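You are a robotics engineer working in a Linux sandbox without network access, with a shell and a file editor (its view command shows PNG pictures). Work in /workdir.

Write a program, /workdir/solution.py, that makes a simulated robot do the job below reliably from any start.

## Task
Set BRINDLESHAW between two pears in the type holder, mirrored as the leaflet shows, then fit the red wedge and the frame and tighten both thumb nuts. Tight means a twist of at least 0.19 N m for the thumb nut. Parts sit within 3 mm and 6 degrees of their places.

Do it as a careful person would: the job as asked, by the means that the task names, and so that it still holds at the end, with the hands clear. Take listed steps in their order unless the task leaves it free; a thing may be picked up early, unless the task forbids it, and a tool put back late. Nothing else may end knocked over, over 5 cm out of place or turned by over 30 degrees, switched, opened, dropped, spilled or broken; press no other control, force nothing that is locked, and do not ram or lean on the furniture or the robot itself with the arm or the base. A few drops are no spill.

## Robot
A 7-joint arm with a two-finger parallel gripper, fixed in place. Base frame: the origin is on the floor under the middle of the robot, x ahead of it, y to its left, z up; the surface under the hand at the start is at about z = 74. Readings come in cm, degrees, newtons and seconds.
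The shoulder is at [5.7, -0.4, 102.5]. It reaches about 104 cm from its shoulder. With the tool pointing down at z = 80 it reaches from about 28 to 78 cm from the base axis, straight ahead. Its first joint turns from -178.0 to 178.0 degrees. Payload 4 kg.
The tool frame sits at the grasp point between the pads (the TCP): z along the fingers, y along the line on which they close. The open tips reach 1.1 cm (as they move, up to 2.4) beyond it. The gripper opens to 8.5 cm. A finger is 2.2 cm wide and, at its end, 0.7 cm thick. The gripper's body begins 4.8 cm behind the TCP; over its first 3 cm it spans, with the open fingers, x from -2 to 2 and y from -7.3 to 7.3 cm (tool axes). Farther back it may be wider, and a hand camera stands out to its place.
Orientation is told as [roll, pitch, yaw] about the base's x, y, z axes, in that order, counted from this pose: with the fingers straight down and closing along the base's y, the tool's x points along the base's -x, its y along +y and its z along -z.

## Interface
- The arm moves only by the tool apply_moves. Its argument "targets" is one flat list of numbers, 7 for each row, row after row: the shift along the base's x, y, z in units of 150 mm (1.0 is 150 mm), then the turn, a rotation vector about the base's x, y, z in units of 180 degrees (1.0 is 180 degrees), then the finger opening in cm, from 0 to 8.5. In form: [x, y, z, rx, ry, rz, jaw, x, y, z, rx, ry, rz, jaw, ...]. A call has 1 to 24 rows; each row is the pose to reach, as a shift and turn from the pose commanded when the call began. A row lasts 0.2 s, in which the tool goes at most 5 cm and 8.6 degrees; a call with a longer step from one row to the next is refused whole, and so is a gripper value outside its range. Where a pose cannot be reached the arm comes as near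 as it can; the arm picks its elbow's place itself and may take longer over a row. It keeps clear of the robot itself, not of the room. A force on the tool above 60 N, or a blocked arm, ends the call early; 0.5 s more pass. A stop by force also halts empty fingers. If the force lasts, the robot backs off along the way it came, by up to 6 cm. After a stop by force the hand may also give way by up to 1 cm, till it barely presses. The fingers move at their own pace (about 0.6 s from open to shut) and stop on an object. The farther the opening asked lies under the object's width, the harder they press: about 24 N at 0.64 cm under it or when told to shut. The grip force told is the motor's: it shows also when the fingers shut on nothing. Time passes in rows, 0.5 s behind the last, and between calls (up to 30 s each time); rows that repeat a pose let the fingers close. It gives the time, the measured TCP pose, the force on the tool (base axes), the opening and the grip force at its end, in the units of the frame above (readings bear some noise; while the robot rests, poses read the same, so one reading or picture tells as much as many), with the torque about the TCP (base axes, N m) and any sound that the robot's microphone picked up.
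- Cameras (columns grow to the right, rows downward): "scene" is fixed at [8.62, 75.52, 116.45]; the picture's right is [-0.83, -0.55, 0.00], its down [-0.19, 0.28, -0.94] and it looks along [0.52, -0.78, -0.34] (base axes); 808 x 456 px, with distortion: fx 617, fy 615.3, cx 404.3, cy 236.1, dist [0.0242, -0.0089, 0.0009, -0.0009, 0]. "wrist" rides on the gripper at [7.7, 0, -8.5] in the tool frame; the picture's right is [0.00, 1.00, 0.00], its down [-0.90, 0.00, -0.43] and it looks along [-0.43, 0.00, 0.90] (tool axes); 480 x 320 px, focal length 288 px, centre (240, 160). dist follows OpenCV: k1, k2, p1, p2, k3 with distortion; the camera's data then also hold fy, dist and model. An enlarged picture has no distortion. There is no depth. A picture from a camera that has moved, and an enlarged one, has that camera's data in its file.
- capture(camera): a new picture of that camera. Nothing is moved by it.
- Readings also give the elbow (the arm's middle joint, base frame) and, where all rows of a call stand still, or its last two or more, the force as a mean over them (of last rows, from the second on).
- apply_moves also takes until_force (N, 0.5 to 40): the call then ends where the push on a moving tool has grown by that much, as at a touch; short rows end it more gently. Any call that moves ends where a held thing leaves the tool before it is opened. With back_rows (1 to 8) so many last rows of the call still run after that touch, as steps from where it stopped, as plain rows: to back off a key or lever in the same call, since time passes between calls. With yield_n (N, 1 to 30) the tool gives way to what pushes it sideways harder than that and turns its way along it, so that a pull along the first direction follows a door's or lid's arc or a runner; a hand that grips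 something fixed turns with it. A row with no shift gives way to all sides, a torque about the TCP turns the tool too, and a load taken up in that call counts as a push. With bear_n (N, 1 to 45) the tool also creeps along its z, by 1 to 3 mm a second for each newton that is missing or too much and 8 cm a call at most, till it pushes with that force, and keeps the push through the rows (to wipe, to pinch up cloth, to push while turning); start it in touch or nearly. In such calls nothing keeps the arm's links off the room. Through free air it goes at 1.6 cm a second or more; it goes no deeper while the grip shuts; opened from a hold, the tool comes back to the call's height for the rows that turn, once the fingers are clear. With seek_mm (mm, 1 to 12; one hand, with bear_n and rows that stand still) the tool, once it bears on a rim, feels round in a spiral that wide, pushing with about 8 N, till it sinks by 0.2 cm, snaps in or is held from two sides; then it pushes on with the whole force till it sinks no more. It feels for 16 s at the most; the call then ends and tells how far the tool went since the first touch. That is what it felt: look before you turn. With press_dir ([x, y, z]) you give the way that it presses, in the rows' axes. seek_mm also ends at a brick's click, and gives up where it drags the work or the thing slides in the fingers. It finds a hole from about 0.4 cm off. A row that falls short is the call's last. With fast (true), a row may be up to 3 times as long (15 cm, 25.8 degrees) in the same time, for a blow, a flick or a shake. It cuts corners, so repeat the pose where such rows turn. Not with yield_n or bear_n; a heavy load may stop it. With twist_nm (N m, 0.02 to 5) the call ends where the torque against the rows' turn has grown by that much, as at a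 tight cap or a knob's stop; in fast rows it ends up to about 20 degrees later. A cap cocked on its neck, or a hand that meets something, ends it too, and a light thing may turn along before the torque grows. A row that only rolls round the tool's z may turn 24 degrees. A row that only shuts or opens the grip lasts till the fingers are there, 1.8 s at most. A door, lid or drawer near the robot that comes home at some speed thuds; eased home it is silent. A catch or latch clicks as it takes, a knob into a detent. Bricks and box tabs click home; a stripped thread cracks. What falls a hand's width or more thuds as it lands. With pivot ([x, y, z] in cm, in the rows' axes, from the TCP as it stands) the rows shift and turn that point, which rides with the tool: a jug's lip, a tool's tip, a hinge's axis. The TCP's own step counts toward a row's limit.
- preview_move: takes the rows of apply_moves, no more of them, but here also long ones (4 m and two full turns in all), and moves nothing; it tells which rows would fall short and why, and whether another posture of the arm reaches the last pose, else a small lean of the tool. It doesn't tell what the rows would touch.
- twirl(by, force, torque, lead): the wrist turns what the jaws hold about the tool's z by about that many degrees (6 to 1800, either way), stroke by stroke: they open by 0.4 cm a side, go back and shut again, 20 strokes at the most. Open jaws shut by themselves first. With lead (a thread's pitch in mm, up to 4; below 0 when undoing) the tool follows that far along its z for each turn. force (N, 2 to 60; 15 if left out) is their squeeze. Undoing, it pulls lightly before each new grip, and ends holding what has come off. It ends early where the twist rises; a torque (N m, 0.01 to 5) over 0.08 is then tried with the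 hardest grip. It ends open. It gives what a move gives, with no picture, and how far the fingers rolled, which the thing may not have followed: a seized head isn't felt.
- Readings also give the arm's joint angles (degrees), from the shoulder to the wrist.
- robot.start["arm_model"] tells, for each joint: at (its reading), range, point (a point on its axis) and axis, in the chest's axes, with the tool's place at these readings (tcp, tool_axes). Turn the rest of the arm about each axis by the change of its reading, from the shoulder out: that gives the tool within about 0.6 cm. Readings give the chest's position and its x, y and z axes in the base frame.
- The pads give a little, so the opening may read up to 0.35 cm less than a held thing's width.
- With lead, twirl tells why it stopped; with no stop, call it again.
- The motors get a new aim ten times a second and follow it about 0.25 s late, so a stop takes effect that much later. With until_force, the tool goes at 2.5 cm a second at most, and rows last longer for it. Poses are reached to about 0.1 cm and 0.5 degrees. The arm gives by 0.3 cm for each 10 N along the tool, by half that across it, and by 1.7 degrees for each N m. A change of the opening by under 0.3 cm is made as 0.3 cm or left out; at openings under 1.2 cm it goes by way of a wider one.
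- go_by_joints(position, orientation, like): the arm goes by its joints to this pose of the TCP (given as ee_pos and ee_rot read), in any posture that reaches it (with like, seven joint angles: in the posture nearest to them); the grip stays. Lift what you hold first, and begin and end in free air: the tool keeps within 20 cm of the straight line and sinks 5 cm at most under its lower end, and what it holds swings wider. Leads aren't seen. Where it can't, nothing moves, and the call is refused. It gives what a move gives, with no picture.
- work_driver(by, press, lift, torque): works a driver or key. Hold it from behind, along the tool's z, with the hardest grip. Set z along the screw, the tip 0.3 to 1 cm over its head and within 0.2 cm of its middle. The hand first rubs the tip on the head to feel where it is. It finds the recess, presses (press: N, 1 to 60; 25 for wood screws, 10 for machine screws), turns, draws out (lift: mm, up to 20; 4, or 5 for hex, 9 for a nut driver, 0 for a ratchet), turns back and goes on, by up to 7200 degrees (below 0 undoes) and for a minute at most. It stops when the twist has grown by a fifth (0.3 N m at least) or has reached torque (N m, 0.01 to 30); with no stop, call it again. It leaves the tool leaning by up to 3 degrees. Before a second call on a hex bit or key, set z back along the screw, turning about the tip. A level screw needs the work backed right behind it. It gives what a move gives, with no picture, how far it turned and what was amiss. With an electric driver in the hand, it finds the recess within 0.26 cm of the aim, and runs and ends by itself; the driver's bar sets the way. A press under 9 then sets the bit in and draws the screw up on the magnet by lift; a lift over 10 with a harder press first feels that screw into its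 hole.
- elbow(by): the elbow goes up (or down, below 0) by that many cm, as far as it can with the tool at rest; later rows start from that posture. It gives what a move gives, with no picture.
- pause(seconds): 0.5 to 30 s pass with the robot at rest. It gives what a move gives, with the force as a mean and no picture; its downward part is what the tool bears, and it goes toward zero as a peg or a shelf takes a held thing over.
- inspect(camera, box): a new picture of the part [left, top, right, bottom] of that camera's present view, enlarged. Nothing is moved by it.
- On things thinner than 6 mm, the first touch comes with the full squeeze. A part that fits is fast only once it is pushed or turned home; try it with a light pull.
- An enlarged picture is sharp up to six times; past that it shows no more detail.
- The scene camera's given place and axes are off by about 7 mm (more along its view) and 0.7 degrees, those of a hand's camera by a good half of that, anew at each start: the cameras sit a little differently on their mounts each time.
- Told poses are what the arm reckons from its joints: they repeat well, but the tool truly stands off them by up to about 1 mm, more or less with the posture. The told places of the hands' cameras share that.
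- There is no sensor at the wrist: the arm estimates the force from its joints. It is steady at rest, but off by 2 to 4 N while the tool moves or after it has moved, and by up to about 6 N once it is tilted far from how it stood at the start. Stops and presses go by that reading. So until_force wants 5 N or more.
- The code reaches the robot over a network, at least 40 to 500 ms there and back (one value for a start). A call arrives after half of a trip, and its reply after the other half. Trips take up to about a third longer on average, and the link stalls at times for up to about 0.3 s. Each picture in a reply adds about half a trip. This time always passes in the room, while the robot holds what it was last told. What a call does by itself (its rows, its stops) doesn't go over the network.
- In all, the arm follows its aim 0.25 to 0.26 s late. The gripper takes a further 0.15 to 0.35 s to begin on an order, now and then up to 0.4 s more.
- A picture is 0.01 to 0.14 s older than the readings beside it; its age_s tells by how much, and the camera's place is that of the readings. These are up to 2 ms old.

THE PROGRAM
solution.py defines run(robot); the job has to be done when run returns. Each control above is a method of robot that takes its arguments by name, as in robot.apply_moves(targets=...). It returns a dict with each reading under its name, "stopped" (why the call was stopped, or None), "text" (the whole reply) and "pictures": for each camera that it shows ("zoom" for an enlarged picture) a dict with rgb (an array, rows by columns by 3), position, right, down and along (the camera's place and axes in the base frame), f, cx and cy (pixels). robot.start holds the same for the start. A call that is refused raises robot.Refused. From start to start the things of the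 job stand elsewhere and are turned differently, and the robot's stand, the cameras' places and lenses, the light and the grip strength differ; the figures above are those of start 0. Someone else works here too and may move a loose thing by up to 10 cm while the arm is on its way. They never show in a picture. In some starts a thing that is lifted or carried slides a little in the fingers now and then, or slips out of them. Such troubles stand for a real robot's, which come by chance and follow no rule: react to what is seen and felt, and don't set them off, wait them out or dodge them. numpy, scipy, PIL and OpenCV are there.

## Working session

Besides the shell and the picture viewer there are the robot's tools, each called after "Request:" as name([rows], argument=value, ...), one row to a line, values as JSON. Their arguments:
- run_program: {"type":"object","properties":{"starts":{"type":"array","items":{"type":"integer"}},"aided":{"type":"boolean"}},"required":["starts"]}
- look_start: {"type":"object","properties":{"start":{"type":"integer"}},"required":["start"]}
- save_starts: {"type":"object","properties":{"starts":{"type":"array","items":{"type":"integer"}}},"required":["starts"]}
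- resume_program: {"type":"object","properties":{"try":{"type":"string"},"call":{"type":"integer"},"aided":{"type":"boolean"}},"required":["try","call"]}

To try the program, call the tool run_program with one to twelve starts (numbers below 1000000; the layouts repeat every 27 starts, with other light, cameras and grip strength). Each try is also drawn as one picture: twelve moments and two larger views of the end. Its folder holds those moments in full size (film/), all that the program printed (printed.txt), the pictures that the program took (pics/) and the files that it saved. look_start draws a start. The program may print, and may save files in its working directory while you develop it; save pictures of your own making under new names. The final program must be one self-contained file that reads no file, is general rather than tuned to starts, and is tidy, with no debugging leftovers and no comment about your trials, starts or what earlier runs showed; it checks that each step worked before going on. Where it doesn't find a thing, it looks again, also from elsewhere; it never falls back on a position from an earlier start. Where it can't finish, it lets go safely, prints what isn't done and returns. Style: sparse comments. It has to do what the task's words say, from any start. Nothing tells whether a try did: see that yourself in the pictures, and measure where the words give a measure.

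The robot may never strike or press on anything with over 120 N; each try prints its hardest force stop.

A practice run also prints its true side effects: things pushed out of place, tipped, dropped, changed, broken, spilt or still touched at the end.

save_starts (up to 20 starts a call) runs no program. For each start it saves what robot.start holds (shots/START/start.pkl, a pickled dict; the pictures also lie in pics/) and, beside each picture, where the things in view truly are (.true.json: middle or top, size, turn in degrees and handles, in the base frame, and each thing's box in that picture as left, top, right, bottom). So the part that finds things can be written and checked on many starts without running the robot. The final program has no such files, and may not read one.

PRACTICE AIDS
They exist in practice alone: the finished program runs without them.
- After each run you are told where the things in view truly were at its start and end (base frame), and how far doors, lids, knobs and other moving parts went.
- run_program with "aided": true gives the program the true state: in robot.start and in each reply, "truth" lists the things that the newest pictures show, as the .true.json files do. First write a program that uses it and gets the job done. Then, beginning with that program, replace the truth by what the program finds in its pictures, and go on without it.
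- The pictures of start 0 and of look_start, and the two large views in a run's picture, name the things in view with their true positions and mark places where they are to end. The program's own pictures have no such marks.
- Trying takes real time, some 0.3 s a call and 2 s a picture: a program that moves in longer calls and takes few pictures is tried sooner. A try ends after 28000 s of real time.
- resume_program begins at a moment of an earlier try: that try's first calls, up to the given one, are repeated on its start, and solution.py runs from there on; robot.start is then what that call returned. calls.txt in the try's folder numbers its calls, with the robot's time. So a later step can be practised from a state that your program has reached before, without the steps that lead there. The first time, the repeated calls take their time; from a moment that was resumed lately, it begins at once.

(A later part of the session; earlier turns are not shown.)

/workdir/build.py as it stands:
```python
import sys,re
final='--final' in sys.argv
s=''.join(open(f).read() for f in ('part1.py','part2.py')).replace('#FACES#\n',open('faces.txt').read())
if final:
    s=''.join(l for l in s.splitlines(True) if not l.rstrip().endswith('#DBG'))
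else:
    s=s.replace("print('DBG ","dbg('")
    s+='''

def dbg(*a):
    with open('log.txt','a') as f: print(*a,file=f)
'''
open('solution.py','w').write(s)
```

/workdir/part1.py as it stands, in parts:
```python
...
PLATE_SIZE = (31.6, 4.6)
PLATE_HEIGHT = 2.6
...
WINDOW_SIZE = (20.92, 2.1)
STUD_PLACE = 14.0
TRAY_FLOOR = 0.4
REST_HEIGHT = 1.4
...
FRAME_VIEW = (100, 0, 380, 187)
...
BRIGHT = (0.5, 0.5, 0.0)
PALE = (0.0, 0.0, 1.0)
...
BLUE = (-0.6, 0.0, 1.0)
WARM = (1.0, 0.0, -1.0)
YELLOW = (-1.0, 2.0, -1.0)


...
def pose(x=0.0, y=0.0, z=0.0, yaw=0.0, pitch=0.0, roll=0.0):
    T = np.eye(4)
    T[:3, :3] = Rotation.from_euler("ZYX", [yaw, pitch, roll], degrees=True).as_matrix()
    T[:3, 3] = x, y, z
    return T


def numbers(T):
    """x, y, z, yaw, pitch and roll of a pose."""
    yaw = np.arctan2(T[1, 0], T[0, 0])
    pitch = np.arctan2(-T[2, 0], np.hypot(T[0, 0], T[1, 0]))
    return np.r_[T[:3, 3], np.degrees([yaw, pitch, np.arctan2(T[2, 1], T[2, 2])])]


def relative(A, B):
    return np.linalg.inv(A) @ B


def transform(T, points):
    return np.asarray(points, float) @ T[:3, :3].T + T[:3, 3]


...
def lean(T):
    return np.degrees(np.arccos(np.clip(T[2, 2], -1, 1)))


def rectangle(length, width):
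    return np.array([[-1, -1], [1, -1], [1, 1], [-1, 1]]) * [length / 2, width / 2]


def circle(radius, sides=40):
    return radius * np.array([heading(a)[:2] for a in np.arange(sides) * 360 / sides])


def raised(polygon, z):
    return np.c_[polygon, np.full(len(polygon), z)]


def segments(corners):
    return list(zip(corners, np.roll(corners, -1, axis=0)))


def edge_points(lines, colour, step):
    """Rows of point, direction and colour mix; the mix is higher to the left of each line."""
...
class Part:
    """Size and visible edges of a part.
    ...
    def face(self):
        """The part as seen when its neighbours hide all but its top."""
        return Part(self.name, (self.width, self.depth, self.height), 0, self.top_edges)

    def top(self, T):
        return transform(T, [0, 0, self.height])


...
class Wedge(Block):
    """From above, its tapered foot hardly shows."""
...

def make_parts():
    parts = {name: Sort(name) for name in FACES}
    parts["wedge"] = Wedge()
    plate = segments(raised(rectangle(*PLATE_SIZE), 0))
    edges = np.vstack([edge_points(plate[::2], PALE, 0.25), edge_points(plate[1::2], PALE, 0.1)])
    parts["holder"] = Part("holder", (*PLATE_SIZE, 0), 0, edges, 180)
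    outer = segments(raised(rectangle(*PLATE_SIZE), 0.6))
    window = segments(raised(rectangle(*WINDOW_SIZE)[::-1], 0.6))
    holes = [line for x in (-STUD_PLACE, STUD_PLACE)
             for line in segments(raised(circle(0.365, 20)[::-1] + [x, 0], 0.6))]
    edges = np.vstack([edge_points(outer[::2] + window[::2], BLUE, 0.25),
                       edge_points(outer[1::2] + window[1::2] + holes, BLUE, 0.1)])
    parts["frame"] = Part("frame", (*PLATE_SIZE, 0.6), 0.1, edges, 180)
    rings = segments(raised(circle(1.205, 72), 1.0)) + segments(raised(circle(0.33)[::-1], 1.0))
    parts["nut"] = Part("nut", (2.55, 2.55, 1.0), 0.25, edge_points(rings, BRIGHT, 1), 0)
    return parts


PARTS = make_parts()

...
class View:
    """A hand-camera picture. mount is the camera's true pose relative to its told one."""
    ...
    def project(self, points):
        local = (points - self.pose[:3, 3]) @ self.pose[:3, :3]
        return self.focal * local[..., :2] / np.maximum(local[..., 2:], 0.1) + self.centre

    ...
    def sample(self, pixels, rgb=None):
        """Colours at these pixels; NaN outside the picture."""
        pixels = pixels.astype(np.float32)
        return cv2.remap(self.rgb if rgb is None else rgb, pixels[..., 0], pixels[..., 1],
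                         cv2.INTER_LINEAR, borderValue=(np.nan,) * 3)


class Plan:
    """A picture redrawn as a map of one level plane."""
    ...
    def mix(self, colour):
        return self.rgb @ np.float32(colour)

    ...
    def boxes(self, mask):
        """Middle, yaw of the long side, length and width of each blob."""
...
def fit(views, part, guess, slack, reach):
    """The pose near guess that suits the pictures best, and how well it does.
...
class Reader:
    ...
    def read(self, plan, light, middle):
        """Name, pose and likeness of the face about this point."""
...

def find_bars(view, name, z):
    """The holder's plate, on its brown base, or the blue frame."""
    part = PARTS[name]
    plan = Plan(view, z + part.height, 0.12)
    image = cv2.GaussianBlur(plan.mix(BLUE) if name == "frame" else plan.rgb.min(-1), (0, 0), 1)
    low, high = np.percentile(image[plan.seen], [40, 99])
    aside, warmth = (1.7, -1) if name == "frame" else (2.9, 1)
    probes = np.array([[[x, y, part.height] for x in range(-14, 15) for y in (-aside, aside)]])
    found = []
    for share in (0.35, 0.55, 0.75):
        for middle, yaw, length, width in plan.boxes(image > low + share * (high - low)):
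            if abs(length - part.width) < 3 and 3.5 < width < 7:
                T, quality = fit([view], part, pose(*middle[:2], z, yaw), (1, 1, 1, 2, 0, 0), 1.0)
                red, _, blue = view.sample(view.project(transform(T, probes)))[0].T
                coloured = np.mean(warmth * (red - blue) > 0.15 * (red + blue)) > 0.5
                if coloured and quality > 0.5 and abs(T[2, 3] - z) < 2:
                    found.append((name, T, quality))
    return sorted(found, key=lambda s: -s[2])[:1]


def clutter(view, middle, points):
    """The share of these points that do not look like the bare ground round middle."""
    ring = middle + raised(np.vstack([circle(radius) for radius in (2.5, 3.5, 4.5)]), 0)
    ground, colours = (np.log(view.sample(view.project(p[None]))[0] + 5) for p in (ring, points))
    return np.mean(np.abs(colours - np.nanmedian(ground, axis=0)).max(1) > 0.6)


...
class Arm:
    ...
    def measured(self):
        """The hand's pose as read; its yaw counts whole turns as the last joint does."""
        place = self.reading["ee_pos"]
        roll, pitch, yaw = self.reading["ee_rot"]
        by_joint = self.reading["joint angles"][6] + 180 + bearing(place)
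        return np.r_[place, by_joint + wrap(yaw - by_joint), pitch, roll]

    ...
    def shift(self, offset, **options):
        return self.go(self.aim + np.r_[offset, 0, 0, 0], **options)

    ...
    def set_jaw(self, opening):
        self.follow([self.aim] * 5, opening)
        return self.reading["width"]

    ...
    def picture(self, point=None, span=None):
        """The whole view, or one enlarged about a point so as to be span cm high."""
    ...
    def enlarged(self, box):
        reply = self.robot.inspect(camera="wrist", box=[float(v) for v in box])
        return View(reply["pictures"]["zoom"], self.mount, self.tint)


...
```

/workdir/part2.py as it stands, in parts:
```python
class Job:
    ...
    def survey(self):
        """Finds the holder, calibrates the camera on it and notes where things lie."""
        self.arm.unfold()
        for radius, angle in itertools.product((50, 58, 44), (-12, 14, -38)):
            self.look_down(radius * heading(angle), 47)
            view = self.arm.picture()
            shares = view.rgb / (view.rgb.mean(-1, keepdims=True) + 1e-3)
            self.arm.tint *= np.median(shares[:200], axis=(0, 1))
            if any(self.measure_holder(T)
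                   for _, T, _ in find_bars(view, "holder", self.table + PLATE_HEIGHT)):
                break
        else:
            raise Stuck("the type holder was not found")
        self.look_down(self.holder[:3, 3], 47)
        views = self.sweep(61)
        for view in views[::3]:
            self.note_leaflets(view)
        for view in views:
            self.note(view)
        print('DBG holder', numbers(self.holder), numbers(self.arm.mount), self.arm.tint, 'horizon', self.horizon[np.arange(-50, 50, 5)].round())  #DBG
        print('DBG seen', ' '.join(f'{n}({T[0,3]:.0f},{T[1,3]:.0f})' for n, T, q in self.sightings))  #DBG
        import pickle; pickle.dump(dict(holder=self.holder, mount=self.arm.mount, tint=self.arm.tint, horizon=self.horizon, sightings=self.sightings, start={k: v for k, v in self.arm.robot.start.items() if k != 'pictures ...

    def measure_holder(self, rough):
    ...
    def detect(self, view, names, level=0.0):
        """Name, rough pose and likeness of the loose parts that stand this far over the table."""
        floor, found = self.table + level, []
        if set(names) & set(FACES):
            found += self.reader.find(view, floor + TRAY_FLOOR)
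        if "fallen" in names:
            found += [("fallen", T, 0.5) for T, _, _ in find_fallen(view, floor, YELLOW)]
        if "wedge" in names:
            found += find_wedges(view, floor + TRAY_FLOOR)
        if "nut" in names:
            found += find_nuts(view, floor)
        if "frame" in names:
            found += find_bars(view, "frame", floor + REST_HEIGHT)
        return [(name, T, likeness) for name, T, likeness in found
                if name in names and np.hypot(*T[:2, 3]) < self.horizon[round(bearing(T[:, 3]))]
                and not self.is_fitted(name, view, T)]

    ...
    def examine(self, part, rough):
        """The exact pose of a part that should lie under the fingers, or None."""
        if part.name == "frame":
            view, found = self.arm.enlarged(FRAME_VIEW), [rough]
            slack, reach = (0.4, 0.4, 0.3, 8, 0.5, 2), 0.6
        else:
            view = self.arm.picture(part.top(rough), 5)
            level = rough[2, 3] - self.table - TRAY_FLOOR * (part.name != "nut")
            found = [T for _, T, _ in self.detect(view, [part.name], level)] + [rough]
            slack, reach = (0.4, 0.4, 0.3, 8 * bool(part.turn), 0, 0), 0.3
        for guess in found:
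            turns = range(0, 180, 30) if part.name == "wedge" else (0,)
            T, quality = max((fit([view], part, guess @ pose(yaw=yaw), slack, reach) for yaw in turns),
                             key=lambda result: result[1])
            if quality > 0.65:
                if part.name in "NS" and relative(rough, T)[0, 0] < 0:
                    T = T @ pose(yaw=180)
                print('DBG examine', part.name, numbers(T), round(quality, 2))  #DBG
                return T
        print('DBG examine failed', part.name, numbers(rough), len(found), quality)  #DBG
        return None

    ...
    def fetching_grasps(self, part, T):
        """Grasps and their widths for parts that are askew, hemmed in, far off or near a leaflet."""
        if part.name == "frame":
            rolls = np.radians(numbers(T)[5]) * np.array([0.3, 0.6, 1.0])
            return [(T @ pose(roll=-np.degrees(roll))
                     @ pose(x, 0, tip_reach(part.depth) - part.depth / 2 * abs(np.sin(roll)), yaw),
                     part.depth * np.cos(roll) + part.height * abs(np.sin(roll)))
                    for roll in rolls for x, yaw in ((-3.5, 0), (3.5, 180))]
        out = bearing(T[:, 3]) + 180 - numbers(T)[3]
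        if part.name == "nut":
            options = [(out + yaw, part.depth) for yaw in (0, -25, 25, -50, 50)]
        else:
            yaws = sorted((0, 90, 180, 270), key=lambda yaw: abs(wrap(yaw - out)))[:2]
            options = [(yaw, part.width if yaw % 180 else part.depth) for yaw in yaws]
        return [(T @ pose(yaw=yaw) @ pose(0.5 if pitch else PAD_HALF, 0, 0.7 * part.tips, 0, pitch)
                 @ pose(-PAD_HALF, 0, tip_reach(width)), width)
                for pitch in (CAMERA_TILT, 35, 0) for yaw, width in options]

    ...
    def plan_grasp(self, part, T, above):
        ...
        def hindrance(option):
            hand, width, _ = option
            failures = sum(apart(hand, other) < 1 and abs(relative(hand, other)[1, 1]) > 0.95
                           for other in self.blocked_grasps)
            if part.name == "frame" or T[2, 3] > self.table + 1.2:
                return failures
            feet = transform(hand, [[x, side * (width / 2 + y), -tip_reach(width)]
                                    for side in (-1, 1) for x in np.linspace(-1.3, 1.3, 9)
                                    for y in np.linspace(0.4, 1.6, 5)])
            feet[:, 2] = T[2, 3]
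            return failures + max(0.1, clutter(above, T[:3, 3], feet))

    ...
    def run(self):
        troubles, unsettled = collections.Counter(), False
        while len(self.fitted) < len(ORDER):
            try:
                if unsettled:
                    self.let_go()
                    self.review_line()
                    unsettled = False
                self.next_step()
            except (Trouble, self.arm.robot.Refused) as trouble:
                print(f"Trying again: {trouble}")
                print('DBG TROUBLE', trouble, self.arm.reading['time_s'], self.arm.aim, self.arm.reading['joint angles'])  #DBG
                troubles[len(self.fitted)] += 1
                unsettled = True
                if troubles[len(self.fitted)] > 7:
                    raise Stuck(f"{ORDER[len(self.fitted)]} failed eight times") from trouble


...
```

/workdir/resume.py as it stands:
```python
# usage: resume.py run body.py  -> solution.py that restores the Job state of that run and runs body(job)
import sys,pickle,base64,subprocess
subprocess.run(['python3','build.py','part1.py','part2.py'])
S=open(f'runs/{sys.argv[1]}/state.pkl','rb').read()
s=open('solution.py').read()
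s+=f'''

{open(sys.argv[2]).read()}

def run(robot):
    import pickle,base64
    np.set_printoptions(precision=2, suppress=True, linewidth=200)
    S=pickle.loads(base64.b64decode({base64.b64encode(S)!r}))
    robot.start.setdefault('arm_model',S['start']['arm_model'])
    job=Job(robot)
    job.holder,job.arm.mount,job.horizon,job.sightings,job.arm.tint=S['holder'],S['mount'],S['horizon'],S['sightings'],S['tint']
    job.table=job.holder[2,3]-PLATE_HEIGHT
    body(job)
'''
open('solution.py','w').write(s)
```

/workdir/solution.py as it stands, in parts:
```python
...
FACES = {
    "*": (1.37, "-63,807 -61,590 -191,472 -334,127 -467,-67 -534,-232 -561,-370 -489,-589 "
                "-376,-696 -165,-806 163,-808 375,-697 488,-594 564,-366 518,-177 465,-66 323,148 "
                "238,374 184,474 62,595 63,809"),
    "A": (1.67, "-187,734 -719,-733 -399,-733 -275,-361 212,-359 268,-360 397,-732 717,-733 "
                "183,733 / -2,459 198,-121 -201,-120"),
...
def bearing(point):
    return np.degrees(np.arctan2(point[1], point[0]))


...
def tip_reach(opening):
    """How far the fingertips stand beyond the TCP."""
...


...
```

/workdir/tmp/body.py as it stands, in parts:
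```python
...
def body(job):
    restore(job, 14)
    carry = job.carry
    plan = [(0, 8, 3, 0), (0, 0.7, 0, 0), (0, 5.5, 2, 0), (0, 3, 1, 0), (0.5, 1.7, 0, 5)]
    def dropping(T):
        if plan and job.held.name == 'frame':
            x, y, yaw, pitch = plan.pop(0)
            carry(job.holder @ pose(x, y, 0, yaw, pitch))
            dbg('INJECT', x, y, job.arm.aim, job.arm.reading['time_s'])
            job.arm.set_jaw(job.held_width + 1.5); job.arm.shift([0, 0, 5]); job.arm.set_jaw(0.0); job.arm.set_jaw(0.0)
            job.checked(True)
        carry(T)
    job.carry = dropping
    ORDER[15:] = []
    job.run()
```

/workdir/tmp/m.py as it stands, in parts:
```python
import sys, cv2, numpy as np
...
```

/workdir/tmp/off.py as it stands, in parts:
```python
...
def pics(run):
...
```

View /workdir/tmp/a.png

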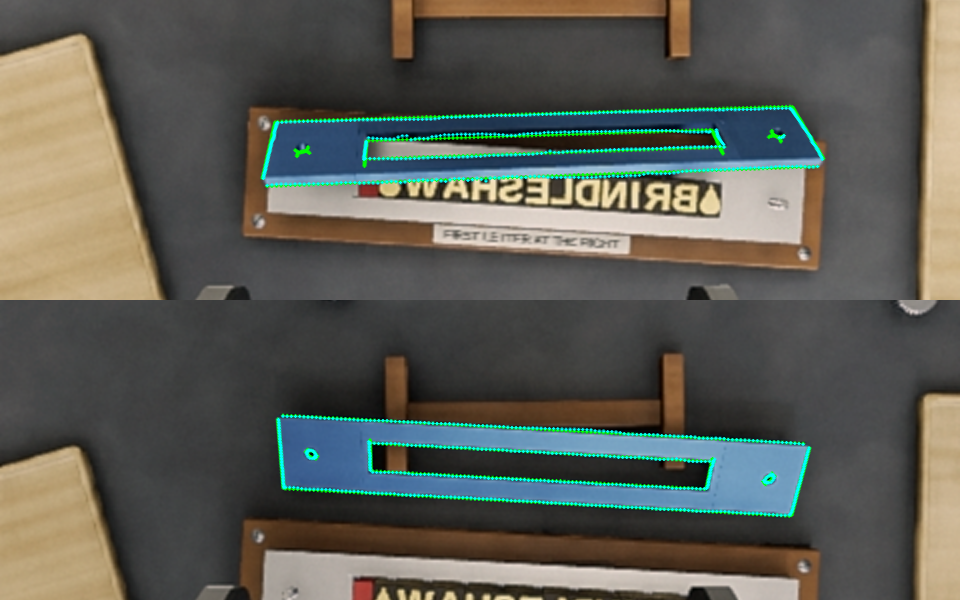

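```bash
cd /workdir && python3 - <<'E'
s=open('part1.py').read()
s=s.replace('''WARM = (1.0, 0.0, -1.0)
''','''WARM = (1.0, 0.0, -1.0)
COLD = (-1.0, 0.0, 1.0)
''')
old=s[s.index('def make_parts'):s.index('PARTS = make_parts()')]
new='''class Frame(Part):
    def __init__(self):
        outer = segments(raised(rectangle(*PLATE_SIZE), 0.6))
        window = segments(raised(rectangle(*WINDOW_SIZE)[::-1], 0.6))
        holes = [line for x in (-STUD_PLACE, STUD_PLACE)
                 for line in segments(raised(circle(0.365, 20)[::-1] + [x, 0], 0.6))]
        edges = np.vstack([edge_points(outer[::2] + window[::2], BLUE, 0.25),
                           edge_points(outer[1::2] + window[1::2] + holes, BLUE, 0.1)])
        super().__init__("frame", (*PLATE_SIZE, 0.6), 0.1, edges, 180)

    def edges(self, view, T):
        """Its outline from any side: where a wall shows, that is the wall's foot."""
        edges, eye = self.top_edges.copy(), relative(T, view.pose)[:3, 3]
        edges[np.cross(edges[:, 3:6], eye - edges[:, :3])[:, 2] < 0, 2] = 0
        edges[:, 6:] = COLD
        return edges

    def held(self):
        return self.face()


def make_parts():
    parts = {part.name: part for part in [*map(Sort, FACES), Wedge(), Frame()]}
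    plate = segments(raised(rectangle(*PLATE_SIZE), 0))
    edges = np.vstack([edge_points(plate[::2], PALE, 0.25), edge_points(plate[1::2], PALE, 0.1)])
    parts["holder"] = Part("holder", (*PLATE_SIZE, 0), 0, edges, 180)
    rings = segments(raised(circle(1.205, 72), 1.0)) + segments(raised(circle(0.33)[::-1], 1.0))
    parts["nut"] = Part("nut", (2.55, 2.55, 1.0), 0.25, edge_points(rings, BRIGHT, 1), 0)
    return parts


'''
s=s.replace(old,new)
old=s[s.index('def find_bars'):s.index('def clutter')]
new='''def find_holders(view, z):
    """Poses of silver plates on a brown base."""
    holder, plan = PARTS["holder"], Plan(view, z, 0.12)
    image = cv2.GaussianBlur(plan.rgb.min(-1), (0, 0), 1)
    low, high = np.percentile(image[plan.seen], [40, 99])
    base = np.array([[[x, y, 0] for x in range(-14, 15) for y in (-2.9, 2.9)]])
    found = []
    for share in (0.35, 0.55, 0.75):
        for middle, yaw, length, width in plan.boxes(image > low + share * (high - low)):
            if abs(length - holder.width) < 3 and 3.5 < width < 7:
                T, quality = fit([view], holder, pose(*middle, yaw), (1, 1, 1, 2, 0, 0), 1.0)
                red, _, blue = view.sample(view.project(transform(T, base)))[0].T
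                brown = np.mean(red - blue > 0.15 * (red + blue)) > 0.5
                if brown and quality > 0.5 and abs(T[2, 3] - z) < 2:
                    found.append((quality, T))
    return [T for _, T in sorted(found, key=lambda result: -result[0])[:1]]


def find_frames(view, floor):
    """The frame may lie flat or lean on something."""
    frame, plan = PARTS["frame"], Plan(view, floor + frame_height, 0.12)
    image = cv2.GaussianBlur(plan.mix(COLD), (0, 0), 1)
    low, high = np.percentile(image[plan.seen], [50, 99.5])
    found = []
    for middle, yaw, length, width in plan.boxes(image > low + 0.25 * (high - low)):
        if abs(length - frame.width) < 4 and 1.5 < width < 7:
            for roll in (0, 45, -45):
                guess = pose(*middle[:2], floor, yaw, 0, roll)
                T, quality = fit([view], frame, guess, (1, 1, 1, 2, 1, 8), 1.0)
                if quality > 0.5 and abs(T[2, 3] - floor) < 2.5 and lean(T) < 75:
                    found.append(("frame", T, quality))
    return sorted(found, key=lambda sighting: -sighting[2])[:1]


'''.replace('floor + frame_height','floor + 0.6')
s=s.replace(old,new)
open('part1.py','w').write(s)
s=open('part2.py').read()
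s=s.replace('''            if any(self.measure_holder(T)
                   for _, T, _ in find_bars(view, "holder", self.table + PLATE_HEIGHT)):''','''            if any(self.measure_holder(T) for T in find_holders(view, self.table + PLATE_HEIGHT)):''')
s=s.replace('''find_bars(view, "frame", floor + REST_HEIGHT)''','''find_frames(view, floor + REST_HEIGHT)''')
open('part2.py','w').write(s)
E
python3 build.py; cat > tmp/f.py <<'E'
import sys; sys.path.insert(0,'tmp')
from off import *
import os
for run in sorted(glob.glob('runs/02[13]_*')):
    run=run[5:]
    S=pickle.load(open(f'runs/{run}/state.pkl','rb'))
    log=open(f'runs/{run}/log.txt').read()
    m=re.search(r'examine frame \[(.*?)\] ([\d.]+)',log)
    if not m: continue
    n=np.array(m.group(1).split(),float); T0=pose(*n)
    P=pics(run)
    i=[k for k,p in enumerate(P) if abs(p['f']-493.2)<1.5][0]
    va,ve=View(P[i-1],S['mount'],S['tint']),View(P[i],S['mount'],S['tint'])
    table=S['holder'][2,3]-2.6
    f=find_frames(va,table+1.4)
    T=f[0][1]
    if relative(T0,T)[0,0]<0: T=T@pose(yaw=180)
    T1,q1=fit([ve],PARTS['frame'],T,(0.4,0.4,0.3,8,0.5,2),0.6)
    sv=[ (round(x[2],2),x[1][:3,3].round(1).tolist()) for p in P[:40] if p['f']<300 for x in find_frames(View(p,S['mount'],S['tint']),table+1.4)]
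    print(run,'above',numbers(relative(T0,T)),round(f[0][2],2),'ex',numbers(relative(T0,T1)),round(q1,2),m.group(2)); print('    ',sv)
    if run.startswith('023'):
        j=[k for k,p in enumerate(P) if k>i and p['f']<290][0]
        v=View(P[j],S['mount'],S['tint'])
        T2,q=fit([v],PARTS['frame'],S['holder'],(0.3,0.3,0.3,1,0,0),0.3); print('    sits',numbers(relative(S['holder'],T2)),q)
E
python3 tmp/f.py
```

```text
021_start10 above [ 0.14 -0.09 -0.27 -0.1  -0.06 -0.36] 0.91 ex [ 0.03 -0.    0.28  0.01 -0.51 -0.82] 1.0 0.92
     [(np.float64(0.99), [62.0, -4.1, 75.4]), (np.float64(0.95), [62.1, -4.0, 74.7]), (np.float64(0.94), [62.0, -4.0, 75.1]), (np.float64(0.94), [62.1, -4.3, 74.7])]
021_start2 above [-0.03  0.05 -0.17  0.07 -0.8   0.26] 0.9 ex [ 0.02 -0.01  0.22  0.01 -0.25 -3.36] 0.96 0.95
     [(np.float64(0.99), [61.3, -8.2, 75.6]), (np.float64(0.95), [61.3, -8.2, 75.2]), (np.float64(0.94), [61.3, -7.9, 75.1]), (np.float64(0.98), [61.2, -8.2, 75.5])]
021_start4 above [-0.16  0.06 -0.19 -0.01 -1.97  0.  ] 0.89 ex [ 0.04 -0.01  0.32 -0.01 -0.9   0.85] 0.99 0.96
     [(np.float64(0.97), [68.8, 1.1, 76.0]), (np.float64(0.95), [68.9, 1.1, 75.8]), (np.float64(0.95), [69.0, 0.9, 75.3]), (np.float64(0.96), [69.3, 1.0, 74.2])]
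021_start6 above [-0.04  0.07 -0.22 -0.11 -1.19  0.28] 0.9 ex [ 0.03 -0.02  0.22 -0.02 -0.33 -8.  ] 0.98 0.95
     [(np.float64(0.99), [63.2, -13.3, 75.6]), (np.float64(0.77), [62.7, -15.6, 76.5]), (np.float64(0.94), [63.2, -13.3, 75.1]), (np.float64(0.93), [63.3, -13.2, 75.0])]
021_start8 above [ 0.15 -0.03 -0.2  -0.22  0.43 -1.17] 0.91 ex [ 0.02 -0.01  0.2  -0.05 -0.06 -1.29] 0.97 0.95
     [(np.float64(0.99), [63.9, -0.0, 75.8]), (np.float64(0.97), [63.9, 0.0, 75.2]), (np.float64(0.95), [64.0, -0.2, 75.2]), (np.float64(0.95), [64.0, -0.0, 75.3])]
023_start11 above [ 0.03 -0.   -0.14 -0.07 -0.19  0.36] 0.91 ex [ 0.02 -0.01  0.24 -0.02 -0.45 -0.26] 0.98 0.93
     [(np.float64(1.0), [62.7, -4.3, 75.7]), (np.float64(0.95), [62.7, -4.3, 75.4]), (np.float64(0.92), [62.8, -4.3, 75.3]), (np.float64(0.95), [62.8, -4.4, 75.2])]
    sits [ 0.12  0.05 -0.03  0.07 -0.    0.  ] 0.9124579124579124
023_start13 above [-0.06 -0.06 -0.23  0.07 -0.78 -0.49] 0.91 ex [ 0.01 -0.    0.27  0.   -0.4  -3.69] 0.99 0.95
     [(np.float64(0.99), [67.5, 0.4, 75.9]), (np.float64(0.97), [67.6, 0.3, 75.9]), (np.float64(0.95), [67.7, 0.2, 75.2]), (np.float64(0.94), [67.6, 0.3, 75.3])]
    sits [ 0.04  0.04 -0.09  0.05 -0.    0.  ] 0.8585858585858586
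023_start14 above [-0.01 -0.07 -0.13 -0.14 -0.51 -0.31] 0.91 ex [ 0.02 -0.    0.25 -0.02 -0.4   0.51] 1.0 0.97
     [(np.float64(0.83), [69.7, -15.3, 77.0]), (np.float64(0.99), [72.3, -16.0, 75.5]), (np.float64(0.96), [72.2, -16.1, 75.8])]
    sits [ 0.03  0.1  -0.04  0.   -0.    0.  ] 0.8636363636363636
023_start5 above [-0.07 -0.   -0.15 -0.06 -1.11  0.17] 0.91 ex [ 0.03 -0.01  0.26 -0.04 -0.51 -0.39] 1.0 0.96
     [(np.float64(0.99), [67.2, 2.0, 75.8]), (np.float64(0.93), [68.0, 2.3, 73.8]), (np.float64(0.95), [67.4, 1.9, 75.2]), (np.float64(0.95), [67.4, 2.0, 75.2])]
    sits [ 0.04 -0.01 -0.08 -0.15 -0.    0.  ] 0.9006734006734006
```

```bash
cd /workdir && python3 - <<'E'
s=open('part1.py').read()
s=s.replace('''                    found.append(("frame", T, quality))
''','''                    found.append(("frame", T if lean(T) > 3 else pose(*numbers(T)[:4]), quality))
''')
open('part1.py','w').write(s)
s=open('part2.py').read()
old=s[s.index('        if part.name == "frame":\n            view, found = self.arm.enlarged(FRAME_VIEW), [rough]'):s.index('        for guess in found:\n            turns')]
new='''        if part.name == "frame":
            T, quality = fit([self.arm.enlarged(FRAME_VIEW)], part.face(), rough,
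                             (0.4, 0.4, 0.3, 8, 0.5, 2), 0.6)
            print('DBG examine frame', numbers(T), round(quality, 2), numbers(rough))  #DBG
            return T if quality > 0.7 else rough if lean(rough) > 3 else None
        view = self.arm.picture(part.top(rough), 5)
        level = rough[2, 3] - self.table - TRAY_FLOOR * (part.name != "nut")
        found = [T for _, T, _ in self.detect(view, [part.name], level)] + [rough]
        slack = (0.4, 0.4, 0.3, 8 * bool(part.turn), 0, 0)
'''
s=s.replace(old,new)
s=s.replace("guess @ pose(yaw=yaw), slack, reach)","guess @ pose(yaw=yaw), slack, 0.3)")
open('part2.py','w').write(s)
s=open('tmp/body.py').read()
s=s.replace("if plan and job.held.name == 'frame':","if plan and job.held.name == 'frame' and T is job.holder:")
s=s.replace("plan = [(0, 8, 3, 0), (0, 0.7, 0, 0), (0, 5.5, 2, 0), (0, 3, 1, 0), (0.5, 1.7, 0, 5)]","plan = [(0, 3, 2, 0), (0, 0.7, 0, 0), (0, 5.5, 2, 0), (0, 8, 3, 0), (0.5, 1.7, 0, 5), (0, 4.2, 0, 0), (0,0,0,0)]")
open('tmp/body.py','w').write(s)
E
python3 resume.py 023_start13 tmp/body.py; sed -i 's/troubles\[len(self.fitted)\] > 7/troubles[len(self.fitted)] > 15/' solution.py
```

```text
(no output)
```

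Request:
resume_program(try="023_start13", call=375)

```text
start 13: the program crashed; ended at 1073 s after 156 calls; force stops 0; side effects: type d is still touched; type n is still touched; picture: runs/027_start13/film.png
truly, at the start (base frame, cm): pear ornament middle [51.4, 34.6, 75.6], turned 122.0 degrees; letter b type middle [58.7, 31.1, 75.6], turned 30.0 degrees; letter r type middle [60.4, -28.7, 75.6], turned -90.0 degrees; letter i type middle [46.0, 32.7, 75.6], turned -75.0 degrees; letter n type middle [66.5, -39.9, 75.6], turned 106.0 degrees; letter d type middle [47.9, 27.3, 75.6], turned -73.0 degrees; letter l type middle [60.6, -34.4, 75.6], turned 174.0 degrees; letter e type middle [66.3, -34.2, 75.6], turned -82.0 degrees; letter s type middle [53.3, 29.2, 75.6], turned -61.0 degrees; letter h type middle [54.9, 41.9, 75.6], turned -82.0 degrees; letter a type middle [44.2, 38.1, 75.6], turned -157.0 degrees; letter w type middle [49.5, 40.0, 75.6], turned -84.0 degrees; pear ornament middle [60.8, -40.1, 75.6], turned -84.0 degrees; locking wedge middle [54.9, -34.6, 75.4], turned 2.0 degrees; locking frame middle [67.8, 0.3, 75.7], turned -85.0 degrees; thumb nut middle [75.7, 13.3, 74.5], turned -113.0 degrees
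truly, at the end (base frame, cm): pear ornament middle [56.5, -9.8, 77.2], turned -90.0 degrees; letter b type middle [56.5, -8.3, 77.2], turned -90.0 degrees; letter r type middle [56.5, -6.7, 77.2], turned -90.0 degrees; letter i type middle [56.5, -5.5, 77.2], turned -90.0 degrees; letter n type middle [56.5, -4.3, 77.2], turned -90.0 degrees; letter d type middle [56.5, -2.7, 77.2], turned -90.0 degrees; letter l type middle [56.5, -1.3, 77.2], turned -90.0 degrees; letter e type middle [56.5, 0.1, 77.2], turned -90.0 degrees; letter s type middle [56.5, 1.6, 77.2], turned -90.0 degrees; letter h type middle [56.5, 3.1, 77.2], turned -90.0 degrees; letter a type middle [56.5, 4.7, 77.2], turned -90.0 degrees; letter w type middle [56.5, 6.6, 77.2], turned -90.0 degrees; pear ornament middle [56.5, 8.4, 77.2], turned -90.0 degrees; locking wedge middle [56.5, 9.7, 77.0], turned 90.0 degrees; locking frame middle [59.0, 0.2, 77.1], turned -90.0 degrees; thumb nut middle [76.7, -23.0, 74.5], turned -48.0 degrees
Trying again: frame left the fingers
Trying again: the fingers did not close on frame
Trying again: the fingers did not close on frame
Trying again: the fingers did not close on frame
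Trying again: the fingers did not close on frame
Trying again: the fingers did not close on frame
Trying again: the fingers did not close on frame
Trying again: the fingers did not close on frame
Trying again: the fingers did not close on frame
Trying again: the fingers did not close on frame
Trying again: the fingers did not close on frame
Trying again: the fingers did not close on frame
Trying again: the fingers did not close on frame
Trying again: frame left the fingers
Trying again: the fingers did not close on frame
Trying again: the fingers did not close on frame
Traceback (most recent call last):
  File "solution.py", line 1445, in run
    self.next_step()
    ~~~~~~~~~~~~~~^^
  File "solution.py", line 1420, in next_step
    self.fit_frame()
    ~~~~~~~~~~~~~~^^
  File "solution.py", line 1345, in fit_frame
    self.take(frame)
    ~~~~~~~~~^^^^^^^
  File "solution.py", line 1147, in take
    self.grasp(part, T, hand, width)
    ~~~~~~~~~~^^^^^^^^^^^^^^^^^^^^^^
  File "solution.py", line 1138, in grasp
    raise Trouble(f"the fingers did not close on {part.name}")
<run_path>.Trouble: the fingers did not close on frame

The above exception was the direct cause of the following exception:

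Traceback (most recent call last):
  File "solution.py", line 1518, in run
    body(job)
    ~~~~^^^^^
  File "solution.py", line 1507, in body
    job.run()
    ~~~~~~~^^
  File "solution.py", line 1452, in run
    raise Stuck(f"{ORDER[len(self.fitted)]} failed eight times") from trouble
<run_path>.Stuck: frame failed eight times
```

```bash
cd /workdir && grep -v -E "elbow" runs/027_start13/log.txt | cut -c1-180 | head -48;  python3 tmp/m.py tmp/a.png 3 1 $(ls runs/027_start13/pics/*.png | tail -n +3 | sed -n 3,8p)
```

```text
crowding [0 0 0 0 0 0 0 0]
examine frame [ 67.72   0.29  75.44 -84.85  -0.18   0.66] 0.98 [ 67.63   0.38  75.23 -84.81  -0.     0.  ]
crowding [0 0 0 0 0 0 0 0]
gripped frame 4.61 37.7 [ 67.38   3.78  77.69 275.15  -0.18   0.66] [-2.7, 1.3, 1.6] 737.3
INJECT 0 3 [ 59.31   3.45  81.84 271.96   0.     0.  ] 741.0
TROUBLE frame left the fingers 749.6 [ 59.31   3.45  86.84 271.96   0.     0.  ] [-9.2, 42.1, -22.2, 82.3, 17.2, 58.8, 75.0]
crowding [0 0 0 0 0 0 0 0]
examine frame [ 63.98  -0.07  74.08 -89.05  -0.25  -0.68] 0.97 [ 63.94  -0.39  74.21 -88.66  -0.     0.  ]
crowding [0 0 0 0 0 0 0 0]
gripped frame 3.83 1.1 [ 63.99   3.42  76.67 270.8   -0.1   -0.8 ] [-1.4, -1.6, 5.3] 767.0
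TROUBLE the fingers did not close on frame 767.0 [ 63.99   3.42  76.67 270.8   -0.1   -0.8 ] [-6.5, 55.5, -19.2, 74.6, 19.8, 53.4, 73.9]
crowding [1 0 1 0 1 0 1 0]
examine frame [ 64.01  -0.13  74.09 -89.09   0.29   0.06] 0.96 [ 63.93  -0.    73.9  -89.04  -0.     0.  ]
crowding [1 0 1 0 1 0 1 0]
gripped frame 3.8 0.3 [64.07 -3.64 76.34 90.91 -0.29 -0.06] [-2.2, 0.6, 10.7] 787.7
TROUBLE the fingers did not close on frame 787.7 [64.07 -3.64 76.34 90.91 -0.29 -0.06] [4.4, 54.0, 15.7, 75.7, -16.3, 52.4, -73.8]
crowding [1 1 1 1 1 1 1 1]
examine frame [ 64.1   -0.09  74.09 -88.94  -0.31  -0.71] 0.99 [ 64.08  -0.34  73.93 -88.9   -0.     0.  ]
crowding [1 1 1 1 1 1 1 1]
gripped frame 3.8 0.7 [ 64.06   3.42  76.33 271.06  -0.31  -0.71] [-1.8, -0.2, 10.1] 808.5
TROUBLE the fingers did not close on frame 808.5 [ 64.06   3.42  76.33 271.06  -0.31  -0.71] [-6.0, 55.5, -18.5, 74.3, 19.2, 53.5, 74.5]
crowding [2 1 2 1 2 1 2 1]
examine frame [ 64.15  -0.13  74.08 -89.     0.37   0.18] 0.95 [ 64.09  -0.23  73.94 -88.93  -0.     0.  ]
crowding [2 1 2 1 2 1 2 1]
gripped frame 3.8 0.4 [64.2  -3.64 76.32 91.   -0.37 -0.18] [-2.6, 0.5, 10.8] 829.4
TROUBLE the fingers did not close on frame 829.4 [64.2  -3.64 76.32 91.   -0.37 -0.18] [4.6, 54.2, 16.3, 75.4, -16.8, 52.8, -73.4]
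crowding [2 2 2 2 2 2 2 2]
examine frame [ 64.19  -0.07  74.09 -88.8   -0.23  -0.7 ] 0.99 [ 64.14  -0.17  73.92 -88.79  -0.     0.  ]
crowding [2 2 2 2 2 2 2 2]
gripped frame 3.8 0.6 [ 64.14   3.44  76.33 271.2   -0.23  -0.7 ] [-0.7, 1.0, 8.1] 850.1
TROUBLE the fingers did not close on frame 850.1 [ 64.14   3.44  76.33 271.2   -0.23  -0.7 ] [-5.9, 55.6, -18.2, 74.0, 18.8, 53.6, 75.1]
crowding [3 2 3 2 3 2 3 2]
examine frame [ 64.25  -0.13  74.1  -88.83   0.32   0.03] 0.95 [ 64.2   -0.16  73.92 -88.8   -0.     0.  ]
crowding [3 2 3 2 3 2 3 2]
gripped frame 3.8 1.6 [64.32 -3.64 76.34 91.17 -0.32 -0.03] [-1.2, -1.4, 8.9] 871.5
TROUBLE the fingers did not close on frame 871.5 [64.32 -3.64 76.34 91.17 -0.32 -0.03] [4.8, 54.4, 16.6, 75.0, -17.2, 53.1, -73.0]
crowding [3 3 3 3 3 3 3 3]
examine frame [ 64.28  -0.06  74.08 -88.79  -0.34  -0.47] 0.95 [ 64.22  -0.1   73.93 -88.76  -0.     0.  ]
crowding [3 3 3 3 3 3 3 3]
gripped frame 3.8 1.2 [ 64.22   3.45  76.32 271.21  -0.34  -0.47] [-0.6, 0.9, 8.5] 892.5
TROUBLE the fingers did not close on frame 892.5 [ 64.22   3.45  76.32 271.21  -0.34  -0.47] [-5.6, 55.4, -17.8, 74.3, 18.6, 53.1, 75.0]
crowding [4 3 4 3 4 3 4 3]
examine frame [ 64.35  -0.11  74.1  -88.69   0.46   0.01] 0.96 [ 64.29  -0.26  73.92 -88.59  -0.     0.  ]
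crowding [4 3 4 3 4 3 4 3]
gripped frame 3.8 0.1 [64.43 -3.63 76.33 91.31 -0.46 -0.01] [-1.3, -0.2, 10.1] 913.4
TROUBLE the fingers did not close on frame 913.4 [64.43 -3.63 76.33 91.31 -0.46 -0.01] [4.7, 54.4, 16.8, 74.8, -17.7, 53.3, -72.6]
crowding [4 4 4 4 4 4 4 4]
examine frame [ 64.37  -0.06  74.07 -88.56  -0.21  -0.66] 0.98 [ 64.32  -0.26  73.96 -88.5   -0.     0.  ]
```

View /workdir/tmp/a.png

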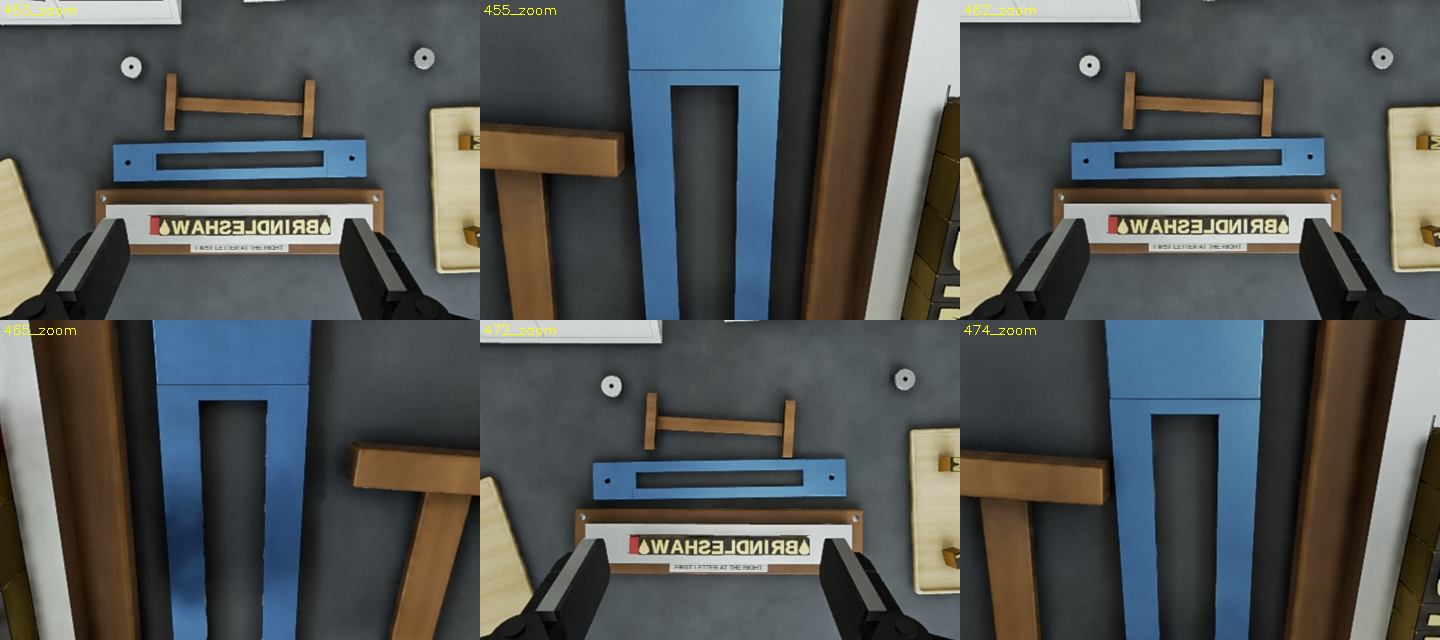

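```bash
cd /workdir && grep -E " 7[678][0-9]\.[0-9] s" runs/027_start13/calls.txt | tr '\n' ';'
cat > tmp/body2.py <<'E'
def body(job):
    a=job.arm
    def show(t):
        r=a.reading; print(t,a.measured(),r['width'],r['grasp_force'],r['wrist_force'],r['ft_torque'],r['stopped'])
    show('start')
    a.picture()
    a.robot.capture(camera='scene')
    a.set_jaw(3.8); show('closed')
    a.picture()
    a.set_jaw(5.4); show('open')
    a.shift([0,0,-0.3],step=0.1,until_force=7); show('down')
    a.set_jaw(3.8); show('closed')
    a.picture()
    a.shift([0,0,1.5],step=0.5); show('up')
    a.picture()
E
python3 resume.py 023_start13 tmp/body2.py
```

```text
393 760.6 s apply_moves;394 763.3 s apply_moves;395 764.6 s apply_moves;396 767.0 s apply_moves;397 769.3 s apply_moves;398 771.3 s apply_moves;399 775.7 s apply_moves;400 776.1 s inspect;401 780.6 s apply_moves;402 781.0 s inspect;403 783.2 s apply_moves;404 785.4 s apply_moves;405 787.7 s apply_moves;
```

Request:
resume_program(try="027_start13", call=404)

```text
start 13: the program ran to its end; ended at 802 s after 10 calls; force stops 0; side effects: none; picture: runs/028_start13/film.png
truly, at the start (base frame, cm): pear ornament middle [51.4, 34.6, 75.6], turned 122.0 degrees; letter b type middle [58.7, 31.1, 75.6], turned 30.0 degrees; letter r type middle [60.4, -28.7, 75.6], turned -90.0 degrees; letter i type middle [46.0, 32.7, 75.6], turned -75.0 degrees; letter n type middle [66.5, -39.9, 75.6], turned 106.0 degrees; letter d type middle [47.9, 27.3, 75.6], turned -73.0 degrees; letter l type middle [60.6, -34.4, 75.6], turned 174.0 degrees; letter e type middle [66.3, -34.2, 75.6], turned -82.0 degrees; letter s type middle [53.3, 29.2, 75.6], turned -61.0 degrees; letter h type middle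 [54.9, 41.9, 75.6], turned -82.0 degrees; letter a type middle [44.2, 38.1, 75.6], turned -157.0 degrees; letter w type middle [49.5, 40.0, 75.6], turned -84.0 degrees; pear ornament middle [60.8, -40.1, 75.6], turned -84.0 degrees; locking wedge middle [54.9, -34.6, 75.4], turned 2.0 degrees; locking frame middle [67.8, 0.3, 75.7], turned -85.0 degrees; thumb nut middle [75.7, 13.3, 74.5], turned -113.0 degrees
truly, at the end (base frame, cm): pear ornament middle [56.5, -9.8, 77.2], turned -90.0 degrees; letter b type middle [56.5, -8.3, 77.2], turned -90.0 degrees; letter r type middle [56.5, -6.7, 77.2], turned -90.0 degrees; letter i type middle [56.5, -5.5, 77.2], turned -90.0 degrees; letter n type middle [56.5, -4.3, 77.2], turned -90.0 degrees; letter d type middle [56.5, -2.7, 77.2], turned -90.0 degrees; letter l type middle [56.5, -1.3, 77.2], turned -90.0 degrees; letter e type middle [56.5, 0.1, 77.2], turned -90.0 degrees; letter s type middle [56.5, 1.6, 77.2], turned -90.0 degrees; letter h type middle [56.5, 3.1, 77.2], turned -90.0 degrees; letter a type middle [56.5, 4.7, 77.2], turned -90.0 degrees; letter w type middle [56.5, 6.6, 77.2], turned -90.0 degrees; pear ornament middle [56.5, 8.4, 77.2], turned -90.0 degrees; locking wedge middle [56.5, 9.7, 77.0], turned 90.0 degrees; locking frame middle [64.1, -0.1, 74.3], turned -88.0 degrees; thumb nut middle [76.7, -23.0, 74.5], turned -48.0 degrees
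start [64.06 -3.62 76.58 91.1  -0.3   0.2 ] 5.57 0.8 [-3.9, -1.2, 7.3] [0.04, -0.3, 0.07] None
closed [64.26 -3.67 76.85 91.   -0.1  -0.2 ] 3.92 2.2 [-1.2, -0.9, 9.4] [0.0, -0.1, 0.03] None
open [64.2  -3.69 76.86 91.   -0.2   0.  ] 5.48 0.0 [-1.8, -0.8, 0.9] [-0.01, -0.31, 0.03] None
down [64.23 -3.68 76.63 91.   -0.2   0.1 ] 5.48 0.7 [-2.2, -0.7, 0.0] [0.07, -0.31, 0.02] stopped in row 4: the force on the tool changed by as much as was asked; the commanded pose now lies on the row's line, as far along as the tool got
closed [64.3  -3.68 76.86 91.   -0.1   0.  ] 3.77 0.2 [-2.6, -0.4, 3.6] [0.06, -0.36, 0.02] None
up [64.26 -3.69 78.13 91.   -0.2   0.  ] 3.77 0.0 [-2.5, -0.2, 1.3] [0.06, -0.41, 0.03] None
```

```bash
cd /workdir && ls runs/028_start13/pics/*.png; python3 tmp/m.py tmp/a.png 2 1.5 $(ls runs/028_start13/pics/*wrist.png | tail -n 4 | head -2)
```

```text
runs/028_start13/pics/459_wrist.png
runs/028_start13/pics/460_scene.png
runs/028_start13/pics/462_wrist.png
runs/028_start13/pics/466_wrist.png
runs/028_start13/pics/468_wrist.png
```

View /workdir/tmp/a.png

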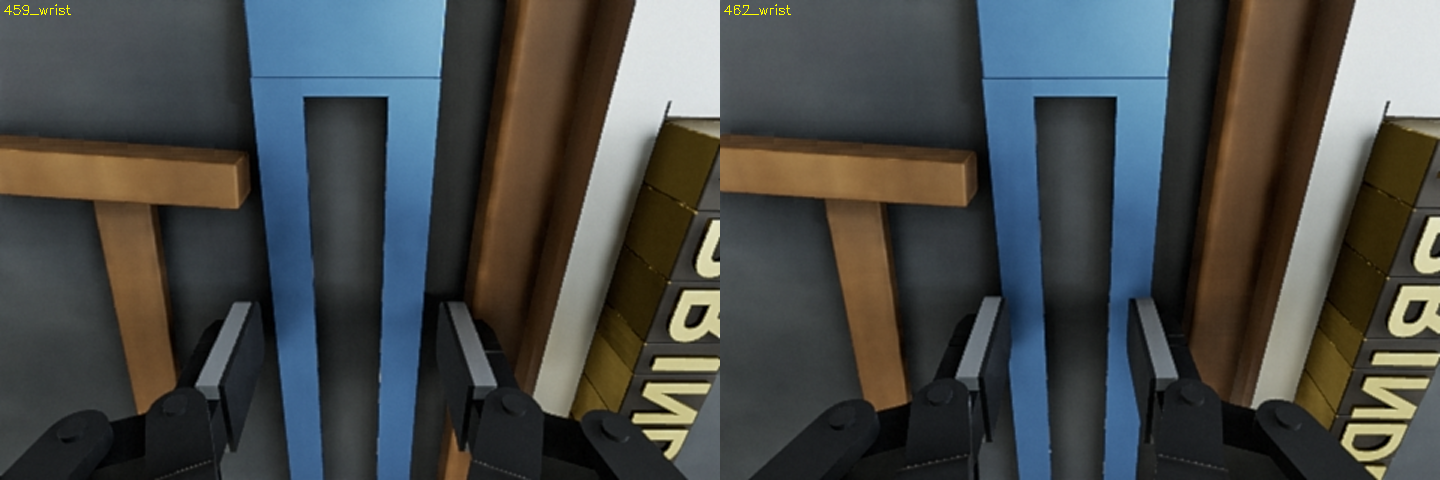

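```bash
cd /workdir && python3 - <<'E'
s=open('part2.py').read()
old=s[s.index('            rolls = np.radians'):s.index('        out = bearing(T[:, 3]) + 180 - numbers(T)[3]')]
new='''            rail, roll = (part.depth - WINDOW_SIZE[1]) / 2, numbers(T)[5]
            sides = (1, -1) if roll > 0 else (-1, 1)
            return [(T @ pose(0, side * (part.depth - rail) / 2, 0, 0, 0, -share * roll)
                     @ pose(yaw=yaw) @ pose(-1, 0, tip_reach(rail) + 0.05), rail)
                    for side in sides for share in (0.4, 1.0) for yaw in (0, 180)]
'''
s=s.replace(old,new)
s=s.replace('''if part.name == "frame" or T[2, 3] > self.table + 1.2:''','''if T[2, 3] > self.table + 1.1:''')
open('part2.py','w').write(s)
E
python3 resume.py 023_start13 tmp/body.py; sed -i 's/troubles\[len(self.fitted)\] > 7/troubles[len(self.fitted)] > 15/' solution.py
```

```text
(no output)
```

Request:
resume_program(try="023_start13", call=375)

```text
start 13: the program ran to its end; ended at 1238 s after 242 calls; force stops 0; side effects: none; picture: runs/029_start13/film.png
truly, at the start (base frame, cm): pear ornament middle [51.4, 34.6, 75.6], turned 122.0 degrees; letter b type middle [58.7, 31.1, 75.6], turned 30.0 degrees; letter r type middle [60.4, -28.7, 75.6], turned -90.0 degrees; letter i type middle [46.0, 32.7, 75.6], turned -75.0 degrees; letter n type middle [66.5, -39.9, 75.6], turned 106.0 degrees; letter d type middle [47.9, 27.3, 75.6], turned -73.0 degrees; letter l type middle [60.6, -34.4, 75.6], turned 174.0 degrees; letter e type middle [66.3, -34.2, 75.6], turned -82.0 degrees; letter s type middle [53.3, 29.2, 75.6], turned -61.0 degrees; letter h type middle [54.9, 41.9, 75.6], turned -82.0 degrees; letter a type middle [44.2, 38.1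, 75.6], turned -157.0 degrees; letter w type middle [49.5, 40.0, 75.6], turned -84.0 degrees; pear ornament middle [60.8, -40.1, 75.6], turned -84.0 degrees; locking wedge middle [54.9, -34.6, 75.4], turned 2.0 degrees; locking frame middle [67.8, 0.3, 75.7], turned -85.0 degrees; thumb nut middle [75.7, 13.3, 74.5], turned -113.0 degrees
truly, at the end (base frame, cm): pear ornament middle [56.5, -9.8, 77.2], turned -90.0 degrees; letter b type middle [56.5, -8.3, 77.2], turned -90.0 degrees; letter r type middle [56.5, -6.7, 77.2], turned -90.0 degrees; letter i type middle [56.5, -5.5, 77.2], turned -90.0 degrees; letter n type middle [56.5, -4.3, 77.2], turned -90.0 degrees; letter d type middle [56.5, -2.8, 77.2], turned -90.0 degrees; letter l type middle [56.5, -1.3, 77.2], turned -90.0 degrees; letter e type middle [56.5, 0.1, 77.2], turned -90.0 degrees; letter s type middle [56.5, 1.6, 77.2], turned -90.0 degrees; letter h type middle [56.5, 3.1, 77.2], turned -90.0 degrees; letter a type middle [56.5, 4.7, 77.2], turned -90.0 degrees; letter w type middle [56.5, 6.6, 77.2], turned -90.0 degrees; pear ornament middle [56.5, 8.4, 77.2], turned -90.0 degrees; locking wedge middle [56.5, 9.7, 77.0], turned 90.0 degrees; locking frame middle [56.5, 0.0, 76.9], turned -90.0 degrees; thumb nut middle [75.7, 13.3, 74.5], turned -113.0 degrees
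Trying again: frame left the fingers
Trying again: the fingers met something on their way to frame
Trying again: the fingers met something on their way to frame
Trying again: the fingers met something on their way to frame
Trying again: the fingers met something on their way to frame
Trying again: frame left the fingers
Trying again: frame left the fingers
Trying again: frame left the fingers
Trying again: frame left the fingers
Trying again: frame left the fingers
Trying again: frame left the fingers
```

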